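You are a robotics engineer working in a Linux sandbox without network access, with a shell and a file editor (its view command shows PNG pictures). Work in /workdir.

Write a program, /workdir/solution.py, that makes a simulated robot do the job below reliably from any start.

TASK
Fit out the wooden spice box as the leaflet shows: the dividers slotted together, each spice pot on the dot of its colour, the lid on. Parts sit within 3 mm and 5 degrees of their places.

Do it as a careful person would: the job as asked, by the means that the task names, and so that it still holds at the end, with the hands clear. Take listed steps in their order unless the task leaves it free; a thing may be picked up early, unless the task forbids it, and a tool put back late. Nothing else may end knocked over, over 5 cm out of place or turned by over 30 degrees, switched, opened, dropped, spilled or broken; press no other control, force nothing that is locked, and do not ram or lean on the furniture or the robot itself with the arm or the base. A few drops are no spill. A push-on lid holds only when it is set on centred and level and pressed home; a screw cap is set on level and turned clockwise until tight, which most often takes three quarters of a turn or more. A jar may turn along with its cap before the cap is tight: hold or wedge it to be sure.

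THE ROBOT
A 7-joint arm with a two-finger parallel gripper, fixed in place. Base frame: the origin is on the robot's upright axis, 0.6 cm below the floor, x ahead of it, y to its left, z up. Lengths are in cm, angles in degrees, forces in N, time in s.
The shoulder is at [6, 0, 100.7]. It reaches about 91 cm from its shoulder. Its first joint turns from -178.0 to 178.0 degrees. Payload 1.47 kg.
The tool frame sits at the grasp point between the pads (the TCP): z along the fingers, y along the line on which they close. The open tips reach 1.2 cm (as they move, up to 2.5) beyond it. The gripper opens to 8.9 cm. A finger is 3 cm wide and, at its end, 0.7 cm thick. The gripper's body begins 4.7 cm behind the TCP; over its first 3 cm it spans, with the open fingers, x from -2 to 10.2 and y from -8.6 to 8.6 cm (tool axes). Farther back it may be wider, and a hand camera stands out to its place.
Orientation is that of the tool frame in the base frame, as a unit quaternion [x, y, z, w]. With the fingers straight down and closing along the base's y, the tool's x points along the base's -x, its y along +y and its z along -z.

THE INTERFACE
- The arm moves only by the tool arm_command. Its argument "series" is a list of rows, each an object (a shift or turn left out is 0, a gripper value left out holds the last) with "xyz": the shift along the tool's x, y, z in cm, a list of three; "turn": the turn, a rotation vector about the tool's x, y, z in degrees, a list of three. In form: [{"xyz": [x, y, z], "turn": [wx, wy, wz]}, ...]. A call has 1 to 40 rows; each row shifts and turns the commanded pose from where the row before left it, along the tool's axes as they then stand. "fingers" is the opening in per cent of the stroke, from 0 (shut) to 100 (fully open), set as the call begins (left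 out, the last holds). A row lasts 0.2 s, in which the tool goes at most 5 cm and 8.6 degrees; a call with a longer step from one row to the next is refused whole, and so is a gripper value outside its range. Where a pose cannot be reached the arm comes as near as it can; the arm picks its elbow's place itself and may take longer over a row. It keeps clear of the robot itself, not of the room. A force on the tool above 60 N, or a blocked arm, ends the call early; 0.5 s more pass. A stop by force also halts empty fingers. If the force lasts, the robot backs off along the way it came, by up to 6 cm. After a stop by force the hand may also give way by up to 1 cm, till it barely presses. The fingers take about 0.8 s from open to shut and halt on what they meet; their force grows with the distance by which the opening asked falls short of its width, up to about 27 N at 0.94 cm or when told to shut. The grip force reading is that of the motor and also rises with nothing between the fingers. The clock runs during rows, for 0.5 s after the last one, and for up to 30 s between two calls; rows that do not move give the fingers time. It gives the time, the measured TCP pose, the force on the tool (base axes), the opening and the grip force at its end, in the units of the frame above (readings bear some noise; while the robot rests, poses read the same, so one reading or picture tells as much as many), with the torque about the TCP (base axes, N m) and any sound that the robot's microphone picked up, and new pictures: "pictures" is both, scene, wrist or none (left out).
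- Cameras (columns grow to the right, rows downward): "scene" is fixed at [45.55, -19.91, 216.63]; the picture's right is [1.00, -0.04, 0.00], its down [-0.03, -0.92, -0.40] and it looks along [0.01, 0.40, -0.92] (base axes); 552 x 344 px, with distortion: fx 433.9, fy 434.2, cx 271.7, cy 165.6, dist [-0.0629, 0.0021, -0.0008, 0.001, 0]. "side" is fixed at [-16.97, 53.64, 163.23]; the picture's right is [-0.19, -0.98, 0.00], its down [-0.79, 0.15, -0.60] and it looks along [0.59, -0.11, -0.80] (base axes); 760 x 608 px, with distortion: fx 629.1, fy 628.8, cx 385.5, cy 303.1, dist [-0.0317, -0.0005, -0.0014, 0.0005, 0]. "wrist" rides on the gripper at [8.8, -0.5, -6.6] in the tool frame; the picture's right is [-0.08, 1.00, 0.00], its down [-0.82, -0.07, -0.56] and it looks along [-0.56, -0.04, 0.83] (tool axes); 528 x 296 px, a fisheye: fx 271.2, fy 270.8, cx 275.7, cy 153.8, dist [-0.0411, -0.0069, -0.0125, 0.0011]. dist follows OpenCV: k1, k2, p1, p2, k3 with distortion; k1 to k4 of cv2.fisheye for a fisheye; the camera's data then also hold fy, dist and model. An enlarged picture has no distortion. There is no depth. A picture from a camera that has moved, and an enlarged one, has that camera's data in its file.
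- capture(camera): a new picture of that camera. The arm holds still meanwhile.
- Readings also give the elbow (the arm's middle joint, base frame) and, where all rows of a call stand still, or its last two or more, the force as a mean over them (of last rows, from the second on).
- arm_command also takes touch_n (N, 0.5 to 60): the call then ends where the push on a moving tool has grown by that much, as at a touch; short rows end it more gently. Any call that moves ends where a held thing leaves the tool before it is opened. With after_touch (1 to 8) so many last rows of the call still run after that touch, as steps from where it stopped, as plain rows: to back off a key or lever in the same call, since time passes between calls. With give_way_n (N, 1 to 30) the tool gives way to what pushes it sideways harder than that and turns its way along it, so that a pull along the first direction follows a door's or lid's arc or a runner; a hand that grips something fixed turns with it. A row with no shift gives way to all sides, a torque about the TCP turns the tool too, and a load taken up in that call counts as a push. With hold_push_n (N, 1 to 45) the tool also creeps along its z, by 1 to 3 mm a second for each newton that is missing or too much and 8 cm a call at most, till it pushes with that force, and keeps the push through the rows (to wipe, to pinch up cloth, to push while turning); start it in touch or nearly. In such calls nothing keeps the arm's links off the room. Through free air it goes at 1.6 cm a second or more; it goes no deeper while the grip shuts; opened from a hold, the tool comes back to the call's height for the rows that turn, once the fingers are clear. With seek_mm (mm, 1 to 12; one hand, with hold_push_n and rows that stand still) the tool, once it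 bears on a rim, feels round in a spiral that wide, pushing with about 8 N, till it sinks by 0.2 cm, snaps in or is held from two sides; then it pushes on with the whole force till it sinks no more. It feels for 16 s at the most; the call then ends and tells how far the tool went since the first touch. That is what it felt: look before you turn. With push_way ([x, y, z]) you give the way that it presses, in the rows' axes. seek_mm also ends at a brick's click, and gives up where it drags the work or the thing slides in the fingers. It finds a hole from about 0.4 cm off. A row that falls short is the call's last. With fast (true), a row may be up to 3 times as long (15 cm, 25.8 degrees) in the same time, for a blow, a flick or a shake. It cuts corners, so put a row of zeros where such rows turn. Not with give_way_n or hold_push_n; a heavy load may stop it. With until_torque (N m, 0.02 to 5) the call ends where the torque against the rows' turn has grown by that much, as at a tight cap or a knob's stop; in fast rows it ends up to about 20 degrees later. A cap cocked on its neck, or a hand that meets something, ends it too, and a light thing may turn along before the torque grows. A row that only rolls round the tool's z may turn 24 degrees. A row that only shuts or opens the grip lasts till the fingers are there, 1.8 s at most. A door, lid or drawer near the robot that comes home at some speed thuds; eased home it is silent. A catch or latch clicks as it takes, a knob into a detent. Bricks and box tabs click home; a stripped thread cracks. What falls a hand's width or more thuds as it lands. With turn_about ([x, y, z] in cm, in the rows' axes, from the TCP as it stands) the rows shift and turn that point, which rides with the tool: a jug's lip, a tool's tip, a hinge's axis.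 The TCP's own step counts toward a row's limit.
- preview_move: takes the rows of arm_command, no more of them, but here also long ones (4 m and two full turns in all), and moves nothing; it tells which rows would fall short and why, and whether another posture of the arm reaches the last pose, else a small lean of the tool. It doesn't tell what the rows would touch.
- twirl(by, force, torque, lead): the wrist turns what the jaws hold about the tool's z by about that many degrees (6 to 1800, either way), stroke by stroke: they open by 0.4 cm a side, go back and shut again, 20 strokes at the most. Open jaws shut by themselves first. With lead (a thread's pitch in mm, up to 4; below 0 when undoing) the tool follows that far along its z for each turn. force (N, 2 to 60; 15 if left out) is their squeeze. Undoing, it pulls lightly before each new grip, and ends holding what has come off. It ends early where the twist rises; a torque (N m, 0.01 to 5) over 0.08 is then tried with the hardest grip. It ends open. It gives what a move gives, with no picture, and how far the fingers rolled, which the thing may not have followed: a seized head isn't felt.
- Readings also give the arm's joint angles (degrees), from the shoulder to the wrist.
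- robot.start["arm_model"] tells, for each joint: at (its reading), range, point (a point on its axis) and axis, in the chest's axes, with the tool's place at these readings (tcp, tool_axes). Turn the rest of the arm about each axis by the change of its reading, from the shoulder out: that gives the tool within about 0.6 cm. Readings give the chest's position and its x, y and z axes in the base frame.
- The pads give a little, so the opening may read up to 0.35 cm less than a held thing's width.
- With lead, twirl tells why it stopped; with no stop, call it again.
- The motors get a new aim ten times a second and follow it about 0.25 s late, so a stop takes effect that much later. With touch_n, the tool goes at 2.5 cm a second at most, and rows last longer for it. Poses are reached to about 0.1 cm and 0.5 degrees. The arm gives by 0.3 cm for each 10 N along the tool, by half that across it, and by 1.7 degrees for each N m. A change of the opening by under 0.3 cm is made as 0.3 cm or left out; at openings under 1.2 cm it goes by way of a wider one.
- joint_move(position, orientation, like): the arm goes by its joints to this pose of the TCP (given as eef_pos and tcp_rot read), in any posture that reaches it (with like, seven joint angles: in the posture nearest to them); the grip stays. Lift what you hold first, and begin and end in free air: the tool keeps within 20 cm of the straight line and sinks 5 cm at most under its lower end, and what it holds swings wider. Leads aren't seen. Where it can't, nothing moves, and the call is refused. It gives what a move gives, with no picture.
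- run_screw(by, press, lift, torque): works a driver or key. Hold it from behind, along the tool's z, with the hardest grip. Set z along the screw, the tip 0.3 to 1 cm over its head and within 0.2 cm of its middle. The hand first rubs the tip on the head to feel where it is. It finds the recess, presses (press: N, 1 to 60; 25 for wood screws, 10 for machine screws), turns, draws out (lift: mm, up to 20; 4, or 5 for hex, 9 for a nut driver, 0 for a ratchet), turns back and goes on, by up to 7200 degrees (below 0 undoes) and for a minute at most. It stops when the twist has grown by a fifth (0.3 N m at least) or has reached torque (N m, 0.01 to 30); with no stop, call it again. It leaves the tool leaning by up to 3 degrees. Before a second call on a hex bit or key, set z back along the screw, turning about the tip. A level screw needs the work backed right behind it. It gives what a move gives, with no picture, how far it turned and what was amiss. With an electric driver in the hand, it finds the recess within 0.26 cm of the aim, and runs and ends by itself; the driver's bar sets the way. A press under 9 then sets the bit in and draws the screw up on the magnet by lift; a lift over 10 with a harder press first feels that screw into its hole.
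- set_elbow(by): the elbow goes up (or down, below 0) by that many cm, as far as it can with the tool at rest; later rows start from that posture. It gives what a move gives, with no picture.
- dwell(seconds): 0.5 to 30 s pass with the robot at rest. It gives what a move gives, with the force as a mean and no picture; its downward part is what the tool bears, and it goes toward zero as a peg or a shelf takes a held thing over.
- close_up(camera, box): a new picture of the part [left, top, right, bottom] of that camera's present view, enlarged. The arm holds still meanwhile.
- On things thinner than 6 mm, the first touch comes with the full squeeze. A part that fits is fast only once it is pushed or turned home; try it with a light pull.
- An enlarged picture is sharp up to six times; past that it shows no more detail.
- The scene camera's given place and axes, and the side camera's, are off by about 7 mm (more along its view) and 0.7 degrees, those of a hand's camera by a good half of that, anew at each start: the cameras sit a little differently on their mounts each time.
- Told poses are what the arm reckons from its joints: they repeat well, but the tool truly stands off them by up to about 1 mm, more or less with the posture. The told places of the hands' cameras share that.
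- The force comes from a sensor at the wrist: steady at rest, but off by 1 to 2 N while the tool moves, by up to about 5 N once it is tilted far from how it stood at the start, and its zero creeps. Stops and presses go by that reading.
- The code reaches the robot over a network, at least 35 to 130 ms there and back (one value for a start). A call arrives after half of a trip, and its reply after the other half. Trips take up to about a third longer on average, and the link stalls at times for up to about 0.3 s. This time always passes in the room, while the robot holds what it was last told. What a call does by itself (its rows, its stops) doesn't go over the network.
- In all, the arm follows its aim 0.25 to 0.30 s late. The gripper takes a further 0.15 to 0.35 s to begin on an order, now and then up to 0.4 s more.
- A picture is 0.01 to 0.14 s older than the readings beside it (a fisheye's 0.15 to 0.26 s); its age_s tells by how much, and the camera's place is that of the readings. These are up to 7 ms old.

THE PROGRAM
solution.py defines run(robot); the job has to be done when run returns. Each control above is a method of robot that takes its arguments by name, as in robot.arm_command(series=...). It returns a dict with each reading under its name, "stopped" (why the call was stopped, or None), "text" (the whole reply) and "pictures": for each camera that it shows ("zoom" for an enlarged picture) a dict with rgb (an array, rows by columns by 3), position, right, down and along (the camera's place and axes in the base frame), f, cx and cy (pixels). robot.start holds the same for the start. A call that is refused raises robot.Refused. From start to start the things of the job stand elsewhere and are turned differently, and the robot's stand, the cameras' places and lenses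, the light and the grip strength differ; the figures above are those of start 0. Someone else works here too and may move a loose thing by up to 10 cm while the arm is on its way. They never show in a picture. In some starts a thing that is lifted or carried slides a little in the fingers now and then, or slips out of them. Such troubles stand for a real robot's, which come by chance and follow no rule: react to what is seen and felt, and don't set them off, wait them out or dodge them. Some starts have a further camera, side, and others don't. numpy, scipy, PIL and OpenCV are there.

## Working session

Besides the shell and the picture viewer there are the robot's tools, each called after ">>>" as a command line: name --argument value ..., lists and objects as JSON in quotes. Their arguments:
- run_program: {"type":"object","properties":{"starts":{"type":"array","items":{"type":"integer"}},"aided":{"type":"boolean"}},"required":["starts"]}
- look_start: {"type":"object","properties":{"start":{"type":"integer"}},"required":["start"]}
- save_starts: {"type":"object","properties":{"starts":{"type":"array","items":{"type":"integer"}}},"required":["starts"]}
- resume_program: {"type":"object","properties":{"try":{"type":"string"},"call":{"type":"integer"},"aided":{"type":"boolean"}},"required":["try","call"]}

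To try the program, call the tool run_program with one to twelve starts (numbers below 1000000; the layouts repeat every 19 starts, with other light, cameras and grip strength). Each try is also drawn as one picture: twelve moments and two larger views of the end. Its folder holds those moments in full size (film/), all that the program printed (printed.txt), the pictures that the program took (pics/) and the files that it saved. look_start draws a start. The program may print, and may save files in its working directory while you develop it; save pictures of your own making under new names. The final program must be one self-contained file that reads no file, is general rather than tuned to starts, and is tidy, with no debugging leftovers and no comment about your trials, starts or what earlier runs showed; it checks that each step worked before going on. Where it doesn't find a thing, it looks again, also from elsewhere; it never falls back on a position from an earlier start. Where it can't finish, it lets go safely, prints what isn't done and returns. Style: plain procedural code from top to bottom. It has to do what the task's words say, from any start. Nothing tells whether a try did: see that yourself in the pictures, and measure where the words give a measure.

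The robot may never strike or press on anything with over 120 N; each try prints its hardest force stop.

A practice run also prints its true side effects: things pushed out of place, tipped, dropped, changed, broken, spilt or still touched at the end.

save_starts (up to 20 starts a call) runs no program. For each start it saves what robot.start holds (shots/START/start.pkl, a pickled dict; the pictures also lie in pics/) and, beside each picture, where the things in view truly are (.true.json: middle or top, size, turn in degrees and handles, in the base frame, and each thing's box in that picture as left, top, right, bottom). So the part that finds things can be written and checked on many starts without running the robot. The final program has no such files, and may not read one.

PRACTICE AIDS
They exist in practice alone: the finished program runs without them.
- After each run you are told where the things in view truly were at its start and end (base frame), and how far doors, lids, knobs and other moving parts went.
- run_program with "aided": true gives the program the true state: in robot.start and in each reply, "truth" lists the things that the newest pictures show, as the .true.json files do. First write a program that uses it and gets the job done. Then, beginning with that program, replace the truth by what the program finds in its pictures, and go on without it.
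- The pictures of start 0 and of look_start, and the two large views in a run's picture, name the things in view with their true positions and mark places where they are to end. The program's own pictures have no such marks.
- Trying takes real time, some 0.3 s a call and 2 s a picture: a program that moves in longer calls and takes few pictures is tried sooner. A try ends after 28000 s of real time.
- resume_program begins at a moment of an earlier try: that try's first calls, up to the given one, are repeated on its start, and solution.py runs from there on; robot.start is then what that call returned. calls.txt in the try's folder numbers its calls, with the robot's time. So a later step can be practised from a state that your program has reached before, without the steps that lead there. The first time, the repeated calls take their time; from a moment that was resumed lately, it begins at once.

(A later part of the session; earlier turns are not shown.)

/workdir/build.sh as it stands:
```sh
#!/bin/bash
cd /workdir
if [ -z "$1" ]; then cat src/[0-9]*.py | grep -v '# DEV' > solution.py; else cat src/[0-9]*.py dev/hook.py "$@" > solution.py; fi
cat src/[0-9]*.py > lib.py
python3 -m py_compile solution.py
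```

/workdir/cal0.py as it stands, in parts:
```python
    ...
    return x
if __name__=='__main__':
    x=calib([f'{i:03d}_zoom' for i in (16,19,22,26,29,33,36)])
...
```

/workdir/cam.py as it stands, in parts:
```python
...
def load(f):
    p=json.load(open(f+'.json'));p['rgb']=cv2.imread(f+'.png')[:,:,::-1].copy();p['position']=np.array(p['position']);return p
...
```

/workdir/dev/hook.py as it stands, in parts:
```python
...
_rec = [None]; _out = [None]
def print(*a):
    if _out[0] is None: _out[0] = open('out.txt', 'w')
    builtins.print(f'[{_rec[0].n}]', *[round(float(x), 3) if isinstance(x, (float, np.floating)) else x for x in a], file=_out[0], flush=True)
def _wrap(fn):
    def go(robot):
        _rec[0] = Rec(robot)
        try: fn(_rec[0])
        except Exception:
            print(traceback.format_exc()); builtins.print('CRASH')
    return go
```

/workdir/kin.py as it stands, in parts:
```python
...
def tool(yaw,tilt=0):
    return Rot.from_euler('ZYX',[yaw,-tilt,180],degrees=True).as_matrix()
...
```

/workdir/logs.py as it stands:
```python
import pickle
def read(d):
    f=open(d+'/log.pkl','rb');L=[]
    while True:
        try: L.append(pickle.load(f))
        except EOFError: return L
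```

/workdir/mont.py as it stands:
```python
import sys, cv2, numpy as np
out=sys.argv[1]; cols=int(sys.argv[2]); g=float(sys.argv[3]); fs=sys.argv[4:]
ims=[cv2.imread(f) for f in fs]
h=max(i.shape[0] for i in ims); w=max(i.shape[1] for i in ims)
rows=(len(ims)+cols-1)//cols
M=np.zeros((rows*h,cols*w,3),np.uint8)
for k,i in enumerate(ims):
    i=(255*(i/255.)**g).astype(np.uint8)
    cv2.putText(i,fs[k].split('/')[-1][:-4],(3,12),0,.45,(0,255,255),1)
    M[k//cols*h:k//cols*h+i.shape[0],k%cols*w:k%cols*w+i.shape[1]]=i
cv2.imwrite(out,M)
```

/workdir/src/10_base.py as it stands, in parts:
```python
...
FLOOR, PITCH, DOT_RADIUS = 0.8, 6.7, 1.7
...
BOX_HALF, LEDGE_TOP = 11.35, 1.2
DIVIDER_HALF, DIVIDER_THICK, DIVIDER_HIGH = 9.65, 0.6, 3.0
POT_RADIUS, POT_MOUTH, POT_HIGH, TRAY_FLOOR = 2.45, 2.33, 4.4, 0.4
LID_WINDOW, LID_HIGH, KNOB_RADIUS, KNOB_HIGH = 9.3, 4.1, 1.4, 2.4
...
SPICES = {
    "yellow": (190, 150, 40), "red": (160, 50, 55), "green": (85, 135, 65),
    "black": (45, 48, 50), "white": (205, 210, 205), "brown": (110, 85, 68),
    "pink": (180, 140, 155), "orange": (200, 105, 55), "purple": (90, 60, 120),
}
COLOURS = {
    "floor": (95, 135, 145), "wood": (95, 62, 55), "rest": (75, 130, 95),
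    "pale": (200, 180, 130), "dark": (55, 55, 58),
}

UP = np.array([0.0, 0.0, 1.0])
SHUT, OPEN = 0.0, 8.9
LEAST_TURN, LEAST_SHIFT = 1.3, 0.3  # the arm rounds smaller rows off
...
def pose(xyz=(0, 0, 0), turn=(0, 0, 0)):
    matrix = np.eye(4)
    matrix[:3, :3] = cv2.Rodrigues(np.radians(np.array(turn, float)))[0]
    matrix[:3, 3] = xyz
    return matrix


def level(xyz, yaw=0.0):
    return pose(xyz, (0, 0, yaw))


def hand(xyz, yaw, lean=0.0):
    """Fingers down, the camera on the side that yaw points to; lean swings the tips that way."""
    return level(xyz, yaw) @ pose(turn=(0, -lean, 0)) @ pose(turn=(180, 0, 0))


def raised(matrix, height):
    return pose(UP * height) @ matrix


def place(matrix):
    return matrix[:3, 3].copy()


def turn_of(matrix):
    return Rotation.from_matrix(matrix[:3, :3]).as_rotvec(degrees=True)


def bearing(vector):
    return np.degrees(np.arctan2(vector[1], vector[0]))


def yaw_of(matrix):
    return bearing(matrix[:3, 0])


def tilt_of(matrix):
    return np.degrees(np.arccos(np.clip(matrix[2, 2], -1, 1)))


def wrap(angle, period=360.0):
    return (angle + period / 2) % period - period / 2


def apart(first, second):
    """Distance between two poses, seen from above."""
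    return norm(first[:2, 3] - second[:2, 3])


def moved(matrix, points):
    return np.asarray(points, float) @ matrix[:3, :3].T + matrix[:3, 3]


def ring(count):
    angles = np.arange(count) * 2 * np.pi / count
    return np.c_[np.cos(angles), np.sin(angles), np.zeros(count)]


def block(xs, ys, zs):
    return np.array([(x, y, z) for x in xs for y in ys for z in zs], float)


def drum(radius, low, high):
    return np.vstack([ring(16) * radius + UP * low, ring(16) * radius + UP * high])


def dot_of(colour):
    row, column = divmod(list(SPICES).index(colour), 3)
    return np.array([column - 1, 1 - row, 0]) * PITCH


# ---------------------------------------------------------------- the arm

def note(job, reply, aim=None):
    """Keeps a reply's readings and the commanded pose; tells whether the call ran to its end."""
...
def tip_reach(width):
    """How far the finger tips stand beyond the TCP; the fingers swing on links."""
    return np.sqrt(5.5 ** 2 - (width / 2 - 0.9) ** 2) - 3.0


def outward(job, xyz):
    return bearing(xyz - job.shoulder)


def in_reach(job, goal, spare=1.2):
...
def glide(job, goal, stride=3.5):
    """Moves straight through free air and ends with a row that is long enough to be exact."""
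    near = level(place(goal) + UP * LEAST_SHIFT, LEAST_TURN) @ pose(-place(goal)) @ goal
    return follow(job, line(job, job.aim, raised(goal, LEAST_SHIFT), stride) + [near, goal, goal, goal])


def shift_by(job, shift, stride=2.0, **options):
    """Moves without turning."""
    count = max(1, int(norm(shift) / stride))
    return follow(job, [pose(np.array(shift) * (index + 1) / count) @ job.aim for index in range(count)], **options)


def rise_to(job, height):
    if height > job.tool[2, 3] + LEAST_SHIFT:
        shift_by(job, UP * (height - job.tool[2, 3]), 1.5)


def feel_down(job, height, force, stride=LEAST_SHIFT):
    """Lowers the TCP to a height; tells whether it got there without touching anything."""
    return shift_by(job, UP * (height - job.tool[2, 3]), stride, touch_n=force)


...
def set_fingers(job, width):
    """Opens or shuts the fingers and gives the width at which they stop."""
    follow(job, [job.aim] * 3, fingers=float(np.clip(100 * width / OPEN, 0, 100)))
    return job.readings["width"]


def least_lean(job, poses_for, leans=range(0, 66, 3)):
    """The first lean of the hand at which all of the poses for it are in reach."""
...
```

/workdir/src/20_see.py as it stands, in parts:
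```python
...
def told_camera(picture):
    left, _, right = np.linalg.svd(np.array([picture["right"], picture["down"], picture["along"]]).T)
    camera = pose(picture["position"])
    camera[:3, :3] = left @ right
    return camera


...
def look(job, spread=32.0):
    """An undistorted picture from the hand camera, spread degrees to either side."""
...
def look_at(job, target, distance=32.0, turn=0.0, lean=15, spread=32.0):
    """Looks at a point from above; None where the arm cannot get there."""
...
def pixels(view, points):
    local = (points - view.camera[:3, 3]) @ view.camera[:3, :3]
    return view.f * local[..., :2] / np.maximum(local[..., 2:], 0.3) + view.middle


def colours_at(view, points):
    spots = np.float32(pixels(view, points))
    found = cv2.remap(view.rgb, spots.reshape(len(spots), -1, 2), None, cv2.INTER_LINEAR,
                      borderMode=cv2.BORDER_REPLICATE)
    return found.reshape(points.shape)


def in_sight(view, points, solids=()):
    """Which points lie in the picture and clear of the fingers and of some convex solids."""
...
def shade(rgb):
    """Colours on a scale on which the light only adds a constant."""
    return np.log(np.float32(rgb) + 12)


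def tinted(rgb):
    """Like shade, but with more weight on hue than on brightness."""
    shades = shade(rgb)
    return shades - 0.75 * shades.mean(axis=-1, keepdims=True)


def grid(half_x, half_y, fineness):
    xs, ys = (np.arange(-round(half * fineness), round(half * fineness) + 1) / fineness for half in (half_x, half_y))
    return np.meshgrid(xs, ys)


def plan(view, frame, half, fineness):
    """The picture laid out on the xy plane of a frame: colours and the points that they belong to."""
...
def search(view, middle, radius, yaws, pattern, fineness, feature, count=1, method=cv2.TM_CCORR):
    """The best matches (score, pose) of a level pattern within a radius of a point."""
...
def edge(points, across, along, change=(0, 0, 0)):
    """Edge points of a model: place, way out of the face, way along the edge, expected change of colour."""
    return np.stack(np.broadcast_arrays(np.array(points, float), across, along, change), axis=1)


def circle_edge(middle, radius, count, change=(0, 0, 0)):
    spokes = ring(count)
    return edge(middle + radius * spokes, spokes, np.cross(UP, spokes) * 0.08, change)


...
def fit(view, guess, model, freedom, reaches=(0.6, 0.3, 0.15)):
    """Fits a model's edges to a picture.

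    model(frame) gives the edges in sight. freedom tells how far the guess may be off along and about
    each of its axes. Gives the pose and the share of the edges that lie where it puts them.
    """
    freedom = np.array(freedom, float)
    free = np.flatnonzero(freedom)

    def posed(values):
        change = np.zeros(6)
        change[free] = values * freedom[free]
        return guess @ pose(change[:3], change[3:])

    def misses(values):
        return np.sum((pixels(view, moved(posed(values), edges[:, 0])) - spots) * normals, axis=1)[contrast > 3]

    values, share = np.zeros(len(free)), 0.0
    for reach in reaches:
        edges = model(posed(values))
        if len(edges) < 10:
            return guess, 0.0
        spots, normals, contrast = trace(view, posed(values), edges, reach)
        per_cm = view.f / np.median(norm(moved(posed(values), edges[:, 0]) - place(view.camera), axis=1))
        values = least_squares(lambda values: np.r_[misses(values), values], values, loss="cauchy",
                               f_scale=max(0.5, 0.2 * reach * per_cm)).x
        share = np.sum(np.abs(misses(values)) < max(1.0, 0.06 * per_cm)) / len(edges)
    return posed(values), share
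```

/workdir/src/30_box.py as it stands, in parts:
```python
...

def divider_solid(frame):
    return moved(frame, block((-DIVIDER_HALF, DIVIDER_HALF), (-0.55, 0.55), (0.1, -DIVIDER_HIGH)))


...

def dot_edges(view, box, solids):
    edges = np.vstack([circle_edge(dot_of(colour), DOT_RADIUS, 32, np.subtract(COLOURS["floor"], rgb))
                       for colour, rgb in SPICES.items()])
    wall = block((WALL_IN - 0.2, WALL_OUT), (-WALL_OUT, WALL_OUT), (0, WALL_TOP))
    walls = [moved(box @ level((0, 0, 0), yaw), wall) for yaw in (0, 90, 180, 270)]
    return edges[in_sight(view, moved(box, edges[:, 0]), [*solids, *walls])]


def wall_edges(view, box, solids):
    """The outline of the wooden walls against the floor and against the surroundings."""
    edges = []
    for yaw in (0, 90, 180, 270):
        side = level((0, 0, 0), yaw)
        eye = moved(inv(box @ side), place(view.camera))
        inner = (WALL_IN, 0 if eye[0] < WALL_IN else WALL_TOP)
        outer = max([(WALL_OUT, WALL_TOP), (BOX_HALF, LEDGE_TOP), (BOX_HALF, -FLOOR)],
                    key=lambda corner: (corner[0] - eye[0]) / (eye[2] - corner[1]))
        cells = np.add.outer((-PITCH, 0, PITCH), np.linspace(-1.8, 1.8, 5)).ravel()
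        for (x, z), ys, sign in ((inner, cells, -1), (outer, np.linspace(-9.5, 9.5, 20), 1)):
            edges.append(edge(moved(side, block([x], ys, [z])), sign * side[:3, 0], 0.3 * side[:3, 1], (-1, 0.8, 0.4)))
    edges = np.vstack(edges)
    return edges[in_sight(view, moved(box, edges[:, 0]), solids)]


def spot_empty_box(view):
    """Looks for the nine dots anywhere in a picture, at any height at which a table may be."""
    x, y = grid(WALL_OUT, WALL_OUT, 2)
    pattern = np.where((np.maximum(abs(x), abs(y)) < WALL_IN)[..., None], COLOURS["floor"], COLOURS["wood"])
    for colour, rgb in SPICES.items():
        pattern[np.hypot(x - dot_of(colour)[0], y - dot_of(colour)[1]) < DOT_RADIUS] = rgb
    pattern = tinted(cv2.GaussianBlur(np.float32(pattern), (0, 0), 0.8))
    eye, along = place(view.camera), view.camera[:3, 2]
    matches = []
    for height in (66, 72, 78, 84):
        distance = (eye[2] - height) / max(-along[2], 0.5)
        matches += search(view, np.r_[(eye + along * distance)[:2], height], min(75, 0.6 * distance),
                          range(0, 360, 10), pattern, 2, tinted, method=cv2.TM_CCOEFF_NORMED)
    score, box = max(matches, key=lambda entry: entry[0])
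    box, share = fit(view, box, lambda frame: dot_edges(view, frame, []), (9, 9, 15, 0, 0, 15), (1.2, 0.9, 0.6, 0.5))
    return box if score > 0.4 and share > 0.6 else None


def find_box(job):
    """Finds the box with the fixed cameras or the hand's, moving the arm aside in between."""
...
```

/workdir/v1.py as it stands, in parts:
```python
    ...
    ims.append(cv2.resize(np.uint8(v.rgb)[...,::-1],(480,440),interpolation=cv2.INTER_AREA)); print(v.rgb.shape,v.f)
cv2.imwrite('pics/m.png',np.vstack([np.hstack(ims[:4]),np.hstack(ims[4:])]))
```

```bash
cd /workdir && python3 - <<'E'
p='src/10_base.py';s=open(p).read()
s=s.replace('''    "floor": (95, 135, 145), "wood": (95, 62, 55), "rest": (75, 130, 95),
    "pale": (200, 180, 130), "dark": (55, 55, 58),
''','''    "floor": (95, 135, 145), "wood": (95, 62, 55), "brass": (198, 165, 62),
    "pale": (219, 200, 154), "dark": (63, 65, 69),
''')
s=s.replace("# ---------------------------------------------------------------- the arm",'''def parts_in_order():
    """The parts as the leaflet lists them.

    seat: the part's pose in the box; turns: the ways round that it may go in; solids: convex pieces
    that enclose it; width and opening: where it is gripped, and the fingers' opening before that;
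    entry: how far above its seat it is lined up, and play: how closely; push: the force that seats it.
    """
    divider = dict(kind="divider", turns=(0, 180), width=DIVIDER_THICK, opening=2.2, entry=3.8, play=0.06, push=6,
                   solids=[block((-DIVIDER_HALF, DIVIDER_HALF), (-0.5, 0.5), (0.1, -DIVIDER_HIGH))])
    pot = dict(kind="pot", turns=(45, 135, 225, 315), width=2 * POT_RADIUS, opening=6.0, entry=5.2, play=0.09, push=3,
               solids=[drum(POT_RADIUS + 0.25, -POT_HIGH, 0.1)])
    bar = block((LID_WINDOW - 0.3, BOX_HALF + 0.3), (-BOX_HALF, BOX_HALF), (0, -LID_HIGH))
    lid = dict(kind="lid", turns=(0, 90, 180, 270), width=2 * KNOB_RADIUS, opening=4.5, entry=4.2, play=0.12, push=6,
               solids=[moved(side, bar) for side in four_sides()] + [drum(KNOB_RADIUS + 0.2, 0, KNOB_HIGH)])
    parts = [dict(divider, name=f"{side} {colour} divider", colour=colour,
                  seat=level((0, 0, DIVIDER_HIGH), yaw) @ pose((0, PITCH / 2, 0)))
             for side, colour, yaw in (("back", "pale", 0), ("front", "pale", 180),
                                       ("left", "dark", 90), ("right", "dark", 270))]
    parts += [dict(pot, name=f"{colour} pot", colour=colour, seat=pose(dot_of(colour) + UP * POT_HIGH))
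              for colour in SPICES]
    parts += [dict(lid, name="lid", colour="brass", seat=pose(UP * (LEDGE_TOP + LID_HIGH)))]
    return [SimpleNamespace(**part) for part in parts]


# ---------------------------------------------------------------- the arm''')
s=s.replace("def dot_of(","""def four_sides():
    return [level((0, 0, 0), yaw) for yaw in (0, 90, 180, 270)]


def dot_of(""")
open(p,'w').write(s)

p='src/30_box.py';s=open(p).read()
s=s.replace(s[s.index("def divider_solid"):s.index("def dot_edges")],'''def solids_of(part, frame):
    return [moved(frame, solid) for solid in part.solids]


''')
s=s.replace("[moved(box @ level((0, 0, 0), yaw), wall) for yaw in (0, 90, 180, 270)]","[moved(box @ side, wall) for side in four_sides()]")
s=s.replace("""    for yaw in (0, 90, 180, 270):
        side = level((0, 0, 0), yaw)
""","""    for side in four_sides():
""")
s=s.replace("def spot_empty_box",'''def track_box(job, view, hidden=()):
    """Brings the box's pose up to date from a picture; False if it is not where it was."""
    def edges(box):
        solids = [*hidden, *(solid for part in job.fitted for solid in solids_of(part, box @ part.seat))]
        return np.vstack([dot_edges(view, box, solids), wall_edges(view, box, solids)])

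    box, share = fit(view, job.box, edges, (0.3, 0.3, 0, 0, 0, 1))
    print("  box", share, place(inv(job.box) @ box), wrap(yaw_of(box) - yaw_of(job.box)))  # DEV
    if share > 0.45:
        job.box = box
    return share > 0.45


def spot_empty_box''')
open(p,'w').write(s)
E
cat > src/40_parts.py <<'E'


# ---------------------------------------------------------------- seeing the parts

def unlike(job, rgb, colour):
    """How far colours in a picture are from a named colour as this camera shows it."""
    return norm(tinted(rgb) - tinted(job.colours[colour]), axis=-1)


def part_edges(view, part, frame):
    """The edges of a part's top that are in sight."""
    if part.kind == "pot":
        edges = [circle_edge((0, 0, 0), POT_MOUTH, 72, (1, 1, 1))]
    elif part.kind == "lid":
        edges = [edge(moved(side, block([x], np.linspace(-8.5, 8.5, 24), [0])), sign * side[:3, 0], 0.35 * side[:3, 1])
                 for side in four_sides() for x, sign in ((LID_WINDOW, -1), (BOX_HALF, 1))]
        edges.append(circle_edge(UP * (KNOB_HIGH - 0.3), KNOB_RADIUS, 48))
    else:
        xs = np.linspace(-9.0, 9.0, 46)
        xs = xs[abs(abs(xs) - PITCH / 2) > 0.7]
        eye = moved(inv(frame), place(view.camera))
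        edges = []
        for sign in (-1, 1):
            edges.append(edge(block(xs, [sign * DIVIDER_THICK / 2], [0]), (0, sign, 0), (0.2, 0, 0)))
            x, z = max([(DIVIDER_HALF, -0.25), (DIVIDER_HALF - 0.25, 0)],
                       key=lambda corner: (corner[0] - sign * eye[0]) / (eye[2] - corner[1]))
            edges.append(edge(block([sign * x], np.linspace(-0.18, 0.18, 7), [z]), (sign, 0, 0), (0, 0.05, 0)))
    edges = np.vstack(edges)
    return edges[in_sight(view, moved(frame, edges[:, 0]))]


def has_colour(job, view, part, frame):
    """Whether the top at a pose has the part's colour rather than another's."""
    if part.kind == "lid":
        return True
    if part.kind == "pot":
        points, others = np.vstack([ring(12) * 0.6, ring(12) * 1.2]) - UP * 0.3, SPICES
    else:
        points, others = block(np.linspace(-9, 9, 30), [0], [0]), ("pale", "dark", "floor", "green")
    points = moved(frame, points)
    points = points[in_sight(view, points)]
    if len(points) < 5:
        return False
    rgb = np.median(colours_at(view, points), axis=0)
    return min(others, key=lambda colour: unlike(job, rgb, colour)) == part.colour


def measure(job, view, part, guess, freedom):
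    """The exact pose of a part near a guess, or None if the picture doesn't show it there."""
    frame, share = fit(view, guess, lambda frame: part_edges(view, part, frame), freedom)
    print("  see", part.name, share, place(inv(guess) @ frame), turn_of(inv(guess) @ frame))  # DEV
    return frame if share > 0.5 else None


def spot_rings(view, middle, reach, radius):
    """Level rings within reach of a point and as high as it, the clearest first."""
    image, points = plan(view, level(middle), reach + radius + 0.5, 8)
    slopes = np.stack(np.gradient(cv2.GaussianBlur(shade(image), (0, 0), 0.6), axis=(1, 0)), axis=-1)
    votes = 0
    for spoke in ring(32)[:16, :2]:
        across, along = (norm(slopes @ way, axis=-1) for way in (spoke, spoke[::-1] * (1, -1)))
        vote = maximum_filter((across - along) / (across + along + 0.04), 2)
        for sign in (-8, 8):
            votes += np.roll(vote, np.int32(np.round(sign * radius * spoke)), axis=(1, 0)) / 32
    peaks = (votes == maximum_filter(votes, 25)) & (votes > 0.52) & (norm(points - middle, axis=-1) < reach)
    peaks &= in_sight(view, points)
    return [level(point) for point in points[peaks][np.argsort(-votes[peaks])]]


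def spot_dividers(job, view, colour, middle, reach):
    """Upright dividers of one colour: narrow stripes of that colour and of the right length."""
    def stripes(rgb):
        shades = shade(rgb)
        contrast = np.min([norm(shades - np.roll(shades, step, axis=0), axis=2) for step in (-3, 3)], axis=0)
        return contrast / (contrast + 0.1) / (1 + (unlike(job, rgb, colour) / 0.25) ** 4)

    x, _ = grid(DIVIDER_HALF + 3, 0, 5)
    pattern = np.where(abs(x) < DIVIDER_HALF, 1, -1) / np.sum(abs(x) < DIVIDER_HALF)
    matches = search(view, middle, reach, np.arange(0, 180, 1.5), pattern, 5, stripes, 3)
    print("  dividers", [round(float(score), 2) for score, _ in matches])  # DEV
    return [frame for score, frame in matches if score > 0.55]


def spot_lids(view, middle, reach):
    """Rings of the knob's size with a square frame round them."""
    def outlines(rgb):
        sizes = norm(np.gradient(shade(rgb), axis=(1, 0)), axis=-1)
        return np.dstack((sizes - sizes[::-1]) / (sizes.sum(axis=0) + 0.05))

    x, y = grid(BOX_HALF + 1, BOX_HALF + 1, 4)
    sides = sum((abs(abs(x) - half) < 0.25) & (abs(y) < half) for half in (LID_WINDOW, BOX_HALF))
    pattern = np.dstack([sides, sides.T]) / sides.sum() / 2
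    matches = [search(view, place(knob) - UP * KNOB_HIGH, 0.5, np.arange(0, 90, 1.5), pattern, 4, outlines)[0]
               for knob in spot_rings(view, middle + UP * KNOB_HIGH, reach, KNOB_RADIUS - 0.07)[:12]]
    return [frame for score, frame in matches if score > 0.25]


def spot(job, view, part, middle, reach):
    """Where a picture seems to show a part standing within reach of a point."""
    floor = np.r_[middle[:2], job.table]
    if part.kind == "pot":
        frames = job.pots = spot_rings(view, floor + UP * (TRAY_FLOOR + POT_HIGH), reach, POT_MOUTH + 0.03)
    elif part.kind == "lid":
        frames = spot_lids(view, floor + UP * LID_HIGH, reach)
    else:
        frames = spot_dividers(job, view, part.colour, floor + UP * (REST_FLOOR + DIVIDER_HIGH), reach)
    taken = [job.box @ other.seat for other in job.fitted if other.kind == part.kind]
    return [frame for frame in frames
            if has_colour(job, view, part, frame) and all(apart(frame, seat) > 2.5 for seat in taken)]


def sightings(job, part):
    """Looks round the box, first where the last part was, and yields the poses at which a part seems to be."""
    for spot_in_box in list(job.lookouts):
        middle = moved(job.box, spot_in_box)
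        view = look_at(job, middle, 37)
        for frame in spot(job, view, part, middle, 24) if view else []:
            job.lookouts.sort(key=lambda other: other != spot_in_box)
            yield frame
        rise_to(job, job.table + 30)
E
sed -i 's/^DIVIDER_HALF, DIVIDER_THICK, DIVIDER_HIGH = 9.65, 0.6, 3.0/DIVIDER_HALF, DIVIDER_THICK, DIVIDER_HIGH, REST_FLOOR = 9.65, 0.6, 3.0, 0.6/' src/10_base.py
cat > src/50_handle.py <<'E'


# ---------------------------------------------------------------- handling the parts

def grip_pose(part, frame, yaw, lean):
    """Where the hand holds a part: the finger tips stay above the dividers and walls of the box."""
    if part.kind == "pot":
        return hand(place(frame) - UP * 1.05, yaw, lean) @ pose((0, 0, -tip_reach(part.width) - 0.02 * lean))
    if part.kind == "lid":
        return hand(moved(frame, UP * (KNOB_HIGH - 0.7)), yaw, lean) @ pose((0, 0, -1.3))
    return hand(moved(level(place(frame), yaw), (1.0, 0, -0.8)), yaw, lean) @ pose((0, 0, -1.4))


def room_for_fingers(job, frame, yaw):
    """The least gap between the open fingers round one pot and the other pots."""
    fingers = moved(level(place(frame), yaw), block(np.linspace(-1.6, 1.6, 5), (-4, -3, 3, 4), [0]))
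    return min([1.0] + [norm((fingers - place(pot))[:, :2], axis=1).min() - POT_RADIUS
                        for pot in job.pots if apart(pot, frame) > 4])


def choose_grip(job, part, frame):
    """The hand's best pose on a part, or None if it is out of reach."""
    heading = outward(job, place(frame))
    if part.kind == "divider":
        yaws = [yaw_of(frame), yaw_of(frame) + 180]
    else:
        yaws = heading + np.arange(-130, 131, 10)
    choices = []
    for yaw in yaws:
        lean = least_lean(job, lambda lean: [raised(grip_pose(part, frame, yaw, lean), up) for up in (0, CARRY)],
                          range(21 if part.kind == "lid" else 0, 66, 3))
        if lean is not None:
            cost = abs(wrap(yaw - heading)) + 6 * lean
            if part.kind == "pot":
                towards_box = abs(wrap(yaw - bearing(place(job.box) - place(frame))))
                cost += 1.5 * towards_box - 400 * room_for_fingers(job, frame, yaw)
            choices.append((cost, yaw, lean))
    return grip_pose(part, frame, *min(choices)[1:]) if choices else None


def holds(job, part):
    return abs(job.readings["width"] - part.width) < 0.35


def approach(job, part, frame):
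    """Brings the open fingers over a part and looks again; gives the part's pose and the grip, or None."""
    grip = choose_grip(job, part, frame)
    if grip is None:
        return None
    set_fingers(job, part.opening)
    for move in (travel, glide, glide):
        if not move(job, raised(grip, 4.5)):
            return None
        seen = measure(job, look(job), part, frame, (0.5, 0.5, 0, 0, 0, 0 if part.kind == "pot" else 3))
        if seen is None:
            return None
        settled = apart(seen, frame) < 0.4
        frame, grip = seen, seen @ inv(frame) @ grip
        if settled:
            return frame, grip
    return None


def pick_up(job, part, frame, grip):
    """Takes a part from under the open fingers; gives its pose in the hand, or None."""
    if glide(job, raised(grip, 3)) and feel_down(job, grip[2, 3], 4):
        set_fingers(job, SHUT)
        held = inv(job.tool) @ frame
        held[1, 3] = 0
        print("  grip", job.readings["width"], place(held), tilt_of(grip), job.readings["force"])  # DEV
        if holds(job, part):
            shift_by(job, UP * 2, 0.5)
            rise_to(job, job.table + CARRY + grip[2, 3] - np.min(solids_of(part, frame)[0][:, 2]))
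            if holds(job, part):
                return held
    let_go(job, part)
    return None


def let_go(job, part):
    set_fingers(job, max(part.width, job.readings["width"]) + 0.7)
    shift_by(job, UP * 4, 0.8)


def choose_seat(job, part, held):
    """Of the ways round that a part may sit, the one that suits the arm best."""
    def cost(seat):
        goal = job.box @ seat @ inv(held)
        return (abs(wrap(yaw_of(goal) - yaw_of(job.tool))) + abs(wrap(yaw_of(goal) - outward(job, place(goal))))
                + 1000 * (not in_reach(job, goal, 0.4)))

    return min((part.seat @ level((0, 0, 0), turn) for turn in part.turns), key=cost)


def line_up(job, part, seat, held):
    """Steers a held part over its seat by eye; gives its pose in the hand, or None if it or the box is gone."""
    for attempt in range(7):
        glide(job, raised(job.box @ seat, part.entry) @ inv(held))
        view = look(job, 45 if part.kind == "lid" else 32)
        freedom = {"divider": (0.5, 0.1, 0.1, 0, 1, 0.5), "pot": (0.5, 0.1, 0.2, 0, 2, 0),
                   "lid": (0.3, 0.3, 0.1, 2, 2, 2)}[part.kind]
        frame = measure(job, view, part, view.tool @ held, freedom)
        if frame is None or not holds(job, part) or not track_box(job, view, solids_of(part, frame)):
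            return None
        held = inv(view.tool) @ frame
        off = np.vstack(solids_of(part, frame)) - np.vstack(solids_of(part, job.box @ seat))
        print("  off", norm(off[:, :2], axis=1).max(), place(inv(job.box @ seat) @ frame), turn_of(inv(job.box @ seat) @ frame))  # DEV
        if norm(off[:, :2], axis=1).max() < part.play * (1 + attempt / 6):
            break
    return held


def put_in(job, part, held):
    """Carries a part to its seat and sets it down there; False if it could not be lined up."""
    seat = choose_seat(job, part, held)
    goal = job.box @ seat @ inv(held)
    glide(job, raised(goal, job.tool[2, 3] - goal[2, 3]), 2.5)
    for attempt in range(4):
        held = line_up(job, part, seat, held)
        if held is None:
            return False
        home = (job.box @ seat @ inv(held))[2, 3]
        feel_down(job, home - 0.2, part.push)
        print("  down", job.tool[2, 3] - home, job.readings["force"], job.readings["wrist_torque"])  # DEV
        if job.tool[2, 3] < home + 0.35:
            let_go(job, part)
            return True
        rise_to(job, home + part.entry)
    return False


def inspect(job, part):
    """Looks at a part's seat; gives the pose of the part if it is there."""
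    view = look_at(job, place(job.box @ part.seat), 22 if part.kind == "pot" else 30, lean=20)
    if view is None or not track_box(job, view, solids_of(part, job.box @ part.seat)):
        return None
    return measure(job, view, part, job.box @ part.seat, (0.5, 0.5, 0, 0, 0, 0 if part.kind == "pot" else 3))


def fit_part(job, part):
    for attempt in range(2):
        print("PART", part.name, attempt, job.readings["time"])  # DEV
        found = next(filter(None, (approach(job, part, frame) for frame in sightings(job, part))), None)
        if found is None:
            return False
        frame, grip = found
        if part.kind == "pot":
            frame = level(place(frame), yaw_of(grip))
        held = pick_up(job, part, frame, grip)
        if held is None:
            continue
        if not put_in(job, part, held):
            return False
        frame = inspect(job, part)
        return True
    return False
E
cat > src/80_begin.py <<'E'


# ---------------------------------------------------------------- the job

def begin(robot):
    """Everything that the steps share: the arm's state and what is known of the things so far."""
    start = robot.start
    job = SimpleNamespace(robot=robot, model=start["arm_model"], chest=pose(start["chest position"]),
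                          camera_error=np.eye(4), box=None, table=None, fitted=[], pots=[])
    note(job, start)
    job.chest[:3, :3] = np.array(start["chest axes"]).T
    job.shoulder = moved(job.chest, job.model["point"][1])
    job.mount = inv(job.tool) @ told_camera(start["pictures"]["wrist"])
    job.lookouts = [(x, y, 3) for y in (-8, 12) for x in (28, -28, 0)]
    return job


def run(robot):
    job = begin(robot)
    parts = parts_in_order()
    if find_box(job):
        for part in parts:
            if not fit_part(job, part):
                break
            job.fitted.append(part)
        rise_to(job, job.table + 25)
    missing = [part.name for part in parts[len(job.fitted):]]
    print("Not done: " + ", ".join(missing) if missing else "The spice box is fitted out.")
E
cat > dev/full.py <<'E'
run = _wrap(run)
E
./build.sh dev/full.py && echo ok; head -5 runs/006_start2/calls.txt | cut -c1-200; ls runs/006_start2/pics | head -12
```

```text
ok
1 2.6 s arm_command
2 5.7 s joint_move
3 6.9 s arm_command
4 7.0 s close_up
5 13.1 s arm_command
000_scene.json
000_scene.png
000_side.json
000_side.png
000_wrist.json
000_wrist.png
005_zoom.json
005_zoom.png
008_zoom.json
008_zoom.png
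010_zoom.json
010_zoom.png
```

>>> run_program --starts '[2,4,7]' --aided true

```text
start 2: the program ran to its end; ended at 40 s after 20 calls; force stops 0; side effects: none; picture: runs/007_start2/film.png
truly, at the start (base frame, cm): wooden spice box middle [56.6, 19.5, 77.0], turned -42.0 degrees; pale divider middle [69.4, -11.8, 77.1], turned 139.0 degrees; dark divider middle [67.2, -14.4, 77.1], turned 139.0 degrees; pale divider middle [71.6, -9.3, 77.1], turned 139.0 degrees; dark divider middle [73.9, -6.7, 77.1], turned 139.0 degrees; yellow spice pot middle [19.7, 32.6, 77.6], turned 48.0 degrees; red spice pot middle [34.9, 43.1, 77.6], turned 65.0 degrees; green spice pot middle [33.0, 24.5, 77.6], turned 148.0 degrees; black spice pot middle [27.0, 30.8, 77.6], turned -42.0 degrees; white spice pot middle [42.3, 37.6, 77.6], turned 106.0 degrees; brown spice pot middle [35.7, 30.7, 77.6], turned -3.0 degrees; pink spice pot middle [32.0, 35.5, 77.6], turned 156.0 degrees; orange spice pot middle [28.1, 44.2, 77.6], turned 90.0 degrees; purple spice pot middle [23.4, 37.6, 77.6], turned 62.0 degrees; spice box lid middle [86.0, 8.9, 78.2], turned -27.0 degrees; white parts tray middle [30.5, 35.7, 75.7], turned -33.0 degrees
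truly, at the end (base frame, cm): wooden spice box middle [56.6, 19.5, 77.0], turned -42.0 degrees; pale divider middle [69.4, -11.8, 77.1], turned 139.0 degrees; dark divider middle [67.2, -14.4, 77.1], turned 139.0 degrees; pale divider middle [71.6, -9.3, 77.1], turned 139.0 degrees; dark divider middle [73.9, -6.7, 77.1], turned 139.0 degrees; yellow spice pot middle [19.7, 32.6, 77.6], turned 48.0 degrees; red spice pot middle [34.9, 43.1, 77.6], turned 65.0 degrees; green spice pot middle [33.0, 24.5, 77.6], turned 148.0 degrees; black spice pot middle [27.0, 30.8, 77.6], turned -42.0 degrees; white spice pot middle [42.3, 37.6, 77.6], turned 106.0 degrees; brown spice pot middle [35.7, 30.7, 77.6], turned -3.0 degrees; pink spice pot middle [32.0, 35.5, 77.6], turned 156.0 degrees; orange spice pot middle [28.1, 44.2, 77.6], turned 90.0 degrees; purple spice pot middle [23.4, 37.6, 77.6], turned 62.0 degrees; spice box lid middle [86.0, 8.9, 78.2], turned -27.0 degrees; divider rest middle [70.5, -10.5, 75.8], turned -41.0 degrees
CRASH

start 4: the program ran to its end; ended at 39 s after 20 calls; force stops 0; side effects: none; picture: runs/007_start4/film.png
truly, at the start (base frame, cm): wooden spice box middle [57.2, 19.9, 75.5], turned -46.0 degrees; pale divider middle [71.5, -8.1, 75.6], turned 143.0 degrees; dark divider middle [69.4, -10.8, 75.6], turned 143.0 degrees; pale divider middle [73.6, -5.4, 75.6], turned 143.0 degrees; dark divider middle [67.4, -13.5, 75.6], turned 143.0 degrees; yellow spice pot middle [22.2, 44.2, 76.1], turned -37.0 degrees; red spice pot middle [25.6, 30.0, 76.1], turned -96.0 degrees; green spice pot middle [17.5, 37.1, 76.1], turned 18.0 degrees; black spice pot middle [41.7, 39.2, 76.1], turned 26.0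 degrees; white spice pot middle [31.3, 36.4, 76.1], turned -126.0 degrees; brown spice pot middle [36.7, 32.5, 76.1], turned -109.0 degrees; pink spice pot middle [35.5, 42.8, 76.1], turned -180.0 degrees; orange spice pot middle [31.8, 28.5, 76.1], turned -96.0 degrees; purple spice pot middle [30.9, 48.9, 76.1], turned 42.0 degrees; spice box lid middle [82.2, 9.3, 76.8], turned -40.0 degrees; white parts tray middle [30.3, 38.0, 74.2], turned -33.0 degrees
truly, at the end (base frame, cm): wooden spice box middle [57.2, 19.9, 75.5], turned -46.0 degrees; pale divider middle [71.5, -8.1, 75.6], turned 143.0 degrees; dark divider middle [69.4, -10.8, 75.6], turned 143.0 degrees; pale divider middle [73.6, -5.4, 75.6], turned 143.0 degrees; dark divider middle [67.4, -13.5, 75.6], turned 143.0 degrees; yellow spice pot middle [22.2, 44.2, 76.1], turned -37.0 degrees; red spice pot middle [25.6, 30.0, 76.1], turned -96.0 degrees; green spice pot middle [17.5, 37.1, 76.1], turned 18.0 degrees; black spice pot middle [41.7, 39.2, 76.1], turned 26.0 degrees; white spice pot middle [31.3, 36.4, 76.1], turned -126.0 degrees; brown spice pot middle [36.7, 32.5, 76.1], turned -109.0 degrees; pink spice pot middle [35.5, 42.8, 76.1], turned -180.0 degrees; orange spice pot middle [31.8, 28.5, 76.1], turned -96.0 degrees; purple spice pot middle [30.9, 48.9, 76.1], turned 42.0 degrees; spice box lid middle [82.2, 9.3, 76.8], turned -40.0 degrees; divider rest middle [70.5, -9.5, 74.3], turned -37.0 degrees
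CRASH

start 7: the program ran to its end; ended at 40 s after 20 calls; force stops 0; side effects: none; picture: runs/007_start7/film.png
truly, at the start (base frame, cm): wooden spice box middle [64.7, 24.5, 76.6], turned -51.0 degrees; pale divider middle [68.0, -6.0, 76.7], turned 121.0 degrees; dark divider middle [73.9, -2.6, 76.7], turned -59.0 degrees; pale divider middle [71.0, -4.3, 76.7], turned -59.0 degrees; dark divider middle [76.8, -0.8, 76.7], turned 121.0 degrees; yellow spice pot middle [32.5, 45.3, 77.3], turned -76.0 degrees; red spice pot middle [45.4, 56.7, 77.3], turned 145.0 degrees; green spice pot middle [39.1, 41.4, 77.3], turned 30.0 degrees; black spice pot middle [38.6, 54.8, 77.3], turned -164.0 degrees; white spice pot middle [45.4, 46.4, 77.3], turned 90.0 degrees; brown spice pot middle [55.2, 44.6, 77.3], turned 176.0 degrees; pink spice pot middle [50.5, 52.9, 77.3], turned 19.0 degrees; orange spice pot middle [48.3, 39.1, 77.3], turned -118.0 degrees; purple spice pot middle [43.6, 34.1, 77.3], turned -98.0 degrees; spice box lid middle [92.5, 9.1, 77.9], turned -69.0 degrees; white parts tray middle [44.3, 46.8, 75.3], turned -50.0 degrees
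truly, at the end (base frame, cm): wooden spice box middle [64.7, 24.5, 76.6], turned -51.0 degrees; pale divider middle [68.0, -6.0, 76.7], turned 121.0 degrees; dark divider middle [73.9, -2.6, 76.7], turned -59.0 degrees; pale divider middle [71.0, -4.3, 76.7], turned -59.0 degrees; dark divider middle [76.8, -0.8, 76.7], turned 121.0 degrees; yellow spice pot middle [32.5, 45.3, 77.3], turned -76.0 degrees; red spice pot middle [45.4, 56.7, 77.3], turned 145.0 degrees; green spice pot middle [39.1, 41.4, 77.3], turned 30.0 degrees; black spice pot middle [38.6, 54.8, 77.3], turned -164.0 degrees; white spice pot middle [45.4, 46.4, 77.3], turned 90.0 degrees; brown spice pot middle [55.2, 44.6, 77.3], turned 176.0 degrees; pink spice pot middle [50.5, 52.9, 77.3], turned 19.0 degrees; orange spice pot middle [48.3, 39.1, 77.3], turned -118.0 degrees; purple spice pot middle [43.6, 34.1, 77.3], turned -98.0 degrees; spice box lid middle [92.5, 9.1, 77.9], turned -69.0 degrees; divider rest middle [72.4, -3.4, 75.4], turned -59.0 degrees
CRASH
```

```bash
cd /workdir && tail -3 runs/007_start2/out.txt; sed -i 's/^SHUT, OPEN = 0.0, 8.9/SHUT, OPEN = 0.0, 8.9\nCARRY = 7.5  # height of a carried part above the table/' src/10_base.py
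cat > lint.py <<'E'
import symtable,builtins,sys,re
src=open('solution.py').read();top=symtable.symtable(src,'s','exec')
defs={s.get_name() for s in top.get_symbols() if s.is_assigned() or s.is_imported() or s.is_namespace()}
def walk(t):
    for s in t.get_symbols():
        if s.is_global() and s.is_referenced() and s.get_name() not in defs and not hasattr(builtins,s.get_name()): print('UNDEFINED',s.get_name(),t.get_name())
    for c in t.get_children(): walk(c)
walk(top)
print('unused',[d for d in defs if len(re.findall(r'\b'+d+r'\b',src))<2],'lines',src.count('\n'))
E
echo 'python3 lint.py' >> build.sh; ./build.sh dev/full.py
```

```text
                                                                                                     ^^^^^
NameError: name 'CARRY' is not defined

unused ['linear_sum_assignment'] lines 927
```

>>> run_program --starts '[2]' --aided true

```text
start 2: the program ran to its end; ended at 67 s after 33 calls; force stops 0; side effects: masala pale1 is still touched; picture: runs/008_start2/film.png
truly, at the start (base frame, cm): wooden spice box middle [56.6, 19.5, 77.0], turned -42.0 degrees; pale divider middle [69.4, -11.8, 77.1], turned 139.0 degrees; dark divider middle [67.2, -14.4, 77.1], turned 139.0 degrees; pale divider middle [71.6, -9.3, 77.1], turned 139.0 degrees; dark divider middle [73.9, -6.7, 77.1], turned 139.0 degrees; yellow spice pot middle [19.7, 32.6, 77.6], turned 48.0 degrees; red spice pot middle [34.9, 43.1, 77.6], turned 65.0 degrees; green spice pot middle [33.0, 24.5, 77.6], turned 148.0 degrees; black spice pot middle [27.0, 30.8, 77.6], turned -42.0 degrees; white spice pot middle [42.3, 37.6, 77.6], turned 106.0 degrees; brown spice pot middle [35.7, 30.7, 77.6], turned -3.0 degrees; pink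 spice pot middle [32.0, 35.5, 77.6], turned 156.0 degrees; orange spice pot middle [28.1, 44.2, 77.6], turned 90.0 degrees; purple spice pot middle [23.4, 37.6, 77.6], turned 62.0 degrees; spice box lid middle [86.0, 8.9, 78.2], turned -27.0 degrees; white parts tray middle [30.5, 35.7, 75.7], turned -33.0 degrees
truly, at the end (base frame, cm): wooden spice box middle [56.6, 19.5, 77.0], turned -42.0 degrees; pale divider middle [69.3, -11.9, 77.1], turned 139.0 degrees; dark divider middle [67.1, -14.4, 77.1], turned 139.0 degrees; pale divider middle [58.8, 22.0, 98.0], turned 137.0 degrees; dark divider middle [73.8, -6.8, 77.1], turned 139.0 degrees; yellow spice pot middle [19.7, 32.6, 77.6], turned 48.0 degrees; red spice pot middle [34.9, 43.1, 77.6], turned 65.0 degrees; green spice pot middle [33.0, 24.5, 77.6], turned 148.0 degrees; black spice pot middle [27.0, 30.8, 77.6], turned -42.0 degrees; white spice pot middle [42.3, 37.6, 77.6], turned 106.0 degrees; brown spice pot middle [35.7, 30.7, 77.6], turned -3.0 degrees; pink spice pot middle [32.0, 35.5, 77.6], turned 156.0 degrees; orange spice pot middle [28.1, 44.2, 77.6], turned 90.0 degrees; purple spice pot middle [23.4, 37.6, 77.6], turned 62.0 degrees; spice box lid middle [86.0, 8.9, 78.2], turned -27.0 degrees; leaflet middle [72.7, 50.2, 88.2], turned -48.0 degrees
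```

```bash
cd /workdir && cat runs/008_start2/out.txt; wc -l src/*; cat >> dev/hook.py <<'E'
_fit = fit; _ff = [None]
def fit(view, guess, model, freedom, reaches=(0.6, 0.3, 0.15)):
    r = _fit(view, guess, model, freedom, reaches)
    if _ff[0] is None: _ff[0] = open('fits.pkl', 'wb')
    import sys
    L = sys._getframe(1).f_locals
    pickle.dump(dict(n=view.n, who=sys._getframe(1).f_code.co_name, by=sys._getframe(2).f_code.co_name, view={k: v for k, v in vars(view).items() if k != 'rgb'}, guess=guess, freedom=freedom, pose=r[0], share=r[1], edges=model(r[0]),
                     part=L.get('part'), hidden=L.get('hidden'), job={k: v for k, v in vars(L['job']).items() if k not in ('robot', 'readings')} if 'job' in L else None), _ff[0]); _ff[0].flush()
    return r
_close_up = close_up
def close_up(*a):
    v = _close_up(*a); v.n = _rec[0].n
    return v
E
cat >> logs.py <<'E'
import cv2, numpy as np
from types import SimpleNamespace as NS
def fits(d):
    f=open(d+'/fits.pkl','rb');L=[]
    while True:
        try: x=pickle.load(f)
        except EOFError: return L
        x=NS(**x);x.d=d;x.job=NS(**x.job) if x.job else None;L.append(x)
def view(x):
    v=NS(**x.view);v.rgb=np.float32(cv2.imread(f'{x.d}/pics/{x.n+1:03d}_zoom.png')[...,::-1]);return v
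def draw(v,items,g=.7):
    from lib import pixels,moved
    im=np.uint8(255*(v.rgb[...,::-1]/255)**g).copy()
    for (P,E),c in zip(items,[(0,0,255),(0,255,0),(255,0,255),(255,255,0)]*5):
        for p in pixels(v,moved(P,E[:,0])): cv2.circle(im,tuple(np.int32(p*16)),10,c,-1,cv2.LINE_AA,4)
    return im
def sheet(ims,cols=4,out='pics/m.png'):
    h=max(i.shape[0] for i in ims);w=max(i.shape[1] for i in ims);cols=min(cols,len(ims))
    M=np.zeros((-(-len(ims)//cols)*h,cols*w,3),np.uint8)
    for k,i in enumerate(ims): M[k//cols*h:k//cols*h+i.shape[0],k%cols*w:k%cols*w+i.shape[1]]=i
    cv2.imwrite(out,M)
if __name__=='__main__':
    import sys,glob
    ims=[]
    for a in sys.argv[1:]:
        if not a.isdigit(): d='runs/'+a;F=fits(d);continue
        X=[x for x in F if x.n==int(a)]
        im=draw(view(X[0]),[(x.pose,x.edges) for x in X]) if X else np.uint8(255*(cv2.imread(f'{d}/pics/{int(a)+1:03d}_zoom.png')/255)**.7)
        cv2.putText(im,d[5:]+' '+a,(3,12),0,.45,(0,255,255),1);ims.append(im)
    sheet(ims,4 if len(ims)!=6 else 3)
E
./build.sh dev/full.py; P=runs/008_start2/pics; python3 mont.py pics/m.png 3 0.7 $(ls $P/*zoom.png | tail -3)
```

```text
[18] cal [-0.15  0.23 -0.03 -0.01  0.09  0.17  0.12 -0.18  0.17 -0.11] 0.19 [56.59 19.48 75.76] -42.468
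[18] PART back pale divider 0 35.1
[20]   dividers [0.83, 0.82, 0.4]
[24]   see back pale divider 1.0 [0.09 0.05 0.  ] [0.   0.   0.51]
[27]   grip 0.59 [-1.05  0.    0.48] 180.0 [0.0, -0.1, 0.1]
[32]   see back pale divider 0.447 [  1.69  -0.99 -28.  ] [ 0.   -0.    6.53]
[33] Not done: back pale divider, front pale divider, left dark divider, right dark divider, yellow pot, red pot, green pot, black pot, white pot, brown pot, pink pot, orange pot, purple pot, lid
  273 src/10_base.py
  188 src/20_see.py
  129 src/30_box.py
  120 src/40_parts.py
  156 src/50_handle.py
   28 src/80_begin.py
  894 total
unused ['linear_sum_assignment'] lines 940
```

View /workdir/pics/m.png

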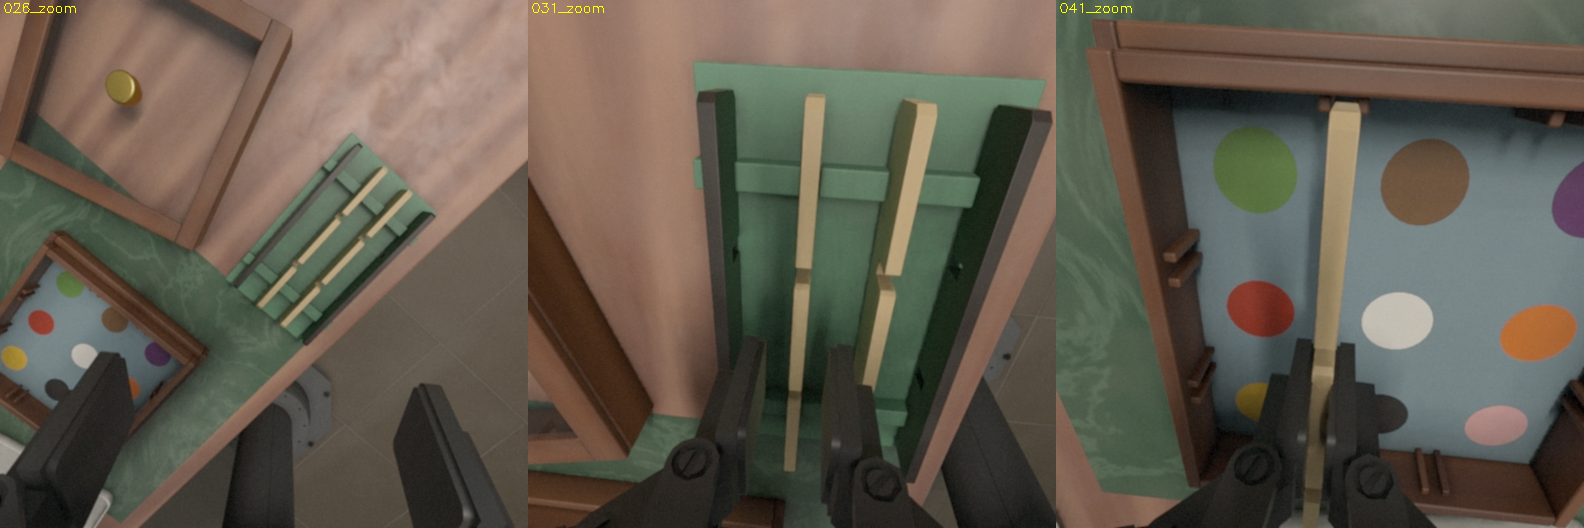

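```bash
cd /workdir && python3 - <<'E'
p='src/20_see.py';s=open(p).read()
s=s.replace("""        values = least_squares(lambda values: np.r_[misses(values), values], values, loss="cauchy",
                               f_scale=max(0.5, 0.2 * reach * per_cm)).x
""","""        scatter = max(0.5, 0.2 * reach * per_cm)
        for widen in (4, 2, 1, 1, 1):
            weights = 0.7 / np.hypot(1, misses(values) / scatter / widen)
            values = least_squares(lambda values: np.r_[weights * misses(values), values], values, method="lm").x
""")
open(p,'w').write(s)
p='src/40_parts.py';s=open(p).read()
s=s.replace("""    frame, share = fit(view, guess, lambda frame: part_edges(view, part, frame), freedom)
""","""    reaches = (0.35, 0.2, 0.1) if part.kind == "divider" else (0.6, 0.3, 0.15)
    frame, share = fit(view, guess, lambda frame: part_edges(view, part, frame), freedom, reaches)
""")
open(p,'w').write(s)
p='logs.py';s=open(p).read()
s=s.replace("def view(x):","""import functools,glob
@functools.lru_cache(None)
def pics(d):
    ns=[i for i,l in enumerate(read(d)) if l[0]=='close_up']
    return dict(zip(ns[::-1],sorted(glob.glob(d+'/pics/*zoom.png'),key=lambda f:-int(f.split('/')[-1].split('_')[0]))))
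def view(x):""")
s=s.replace("f'{x.d}/pics/{x.n+1:03d}_zoom.png'","pics(x.d)[x.n]").replace("f'{d}/pics/{int(a)+1:03d}_zoom.png'","pics(d)[int(a)]")
open(p,'w').write(s)
E
./build.sh dev/full.py
```

```text
unused ['linear_sum_assignment'] lines 943
```

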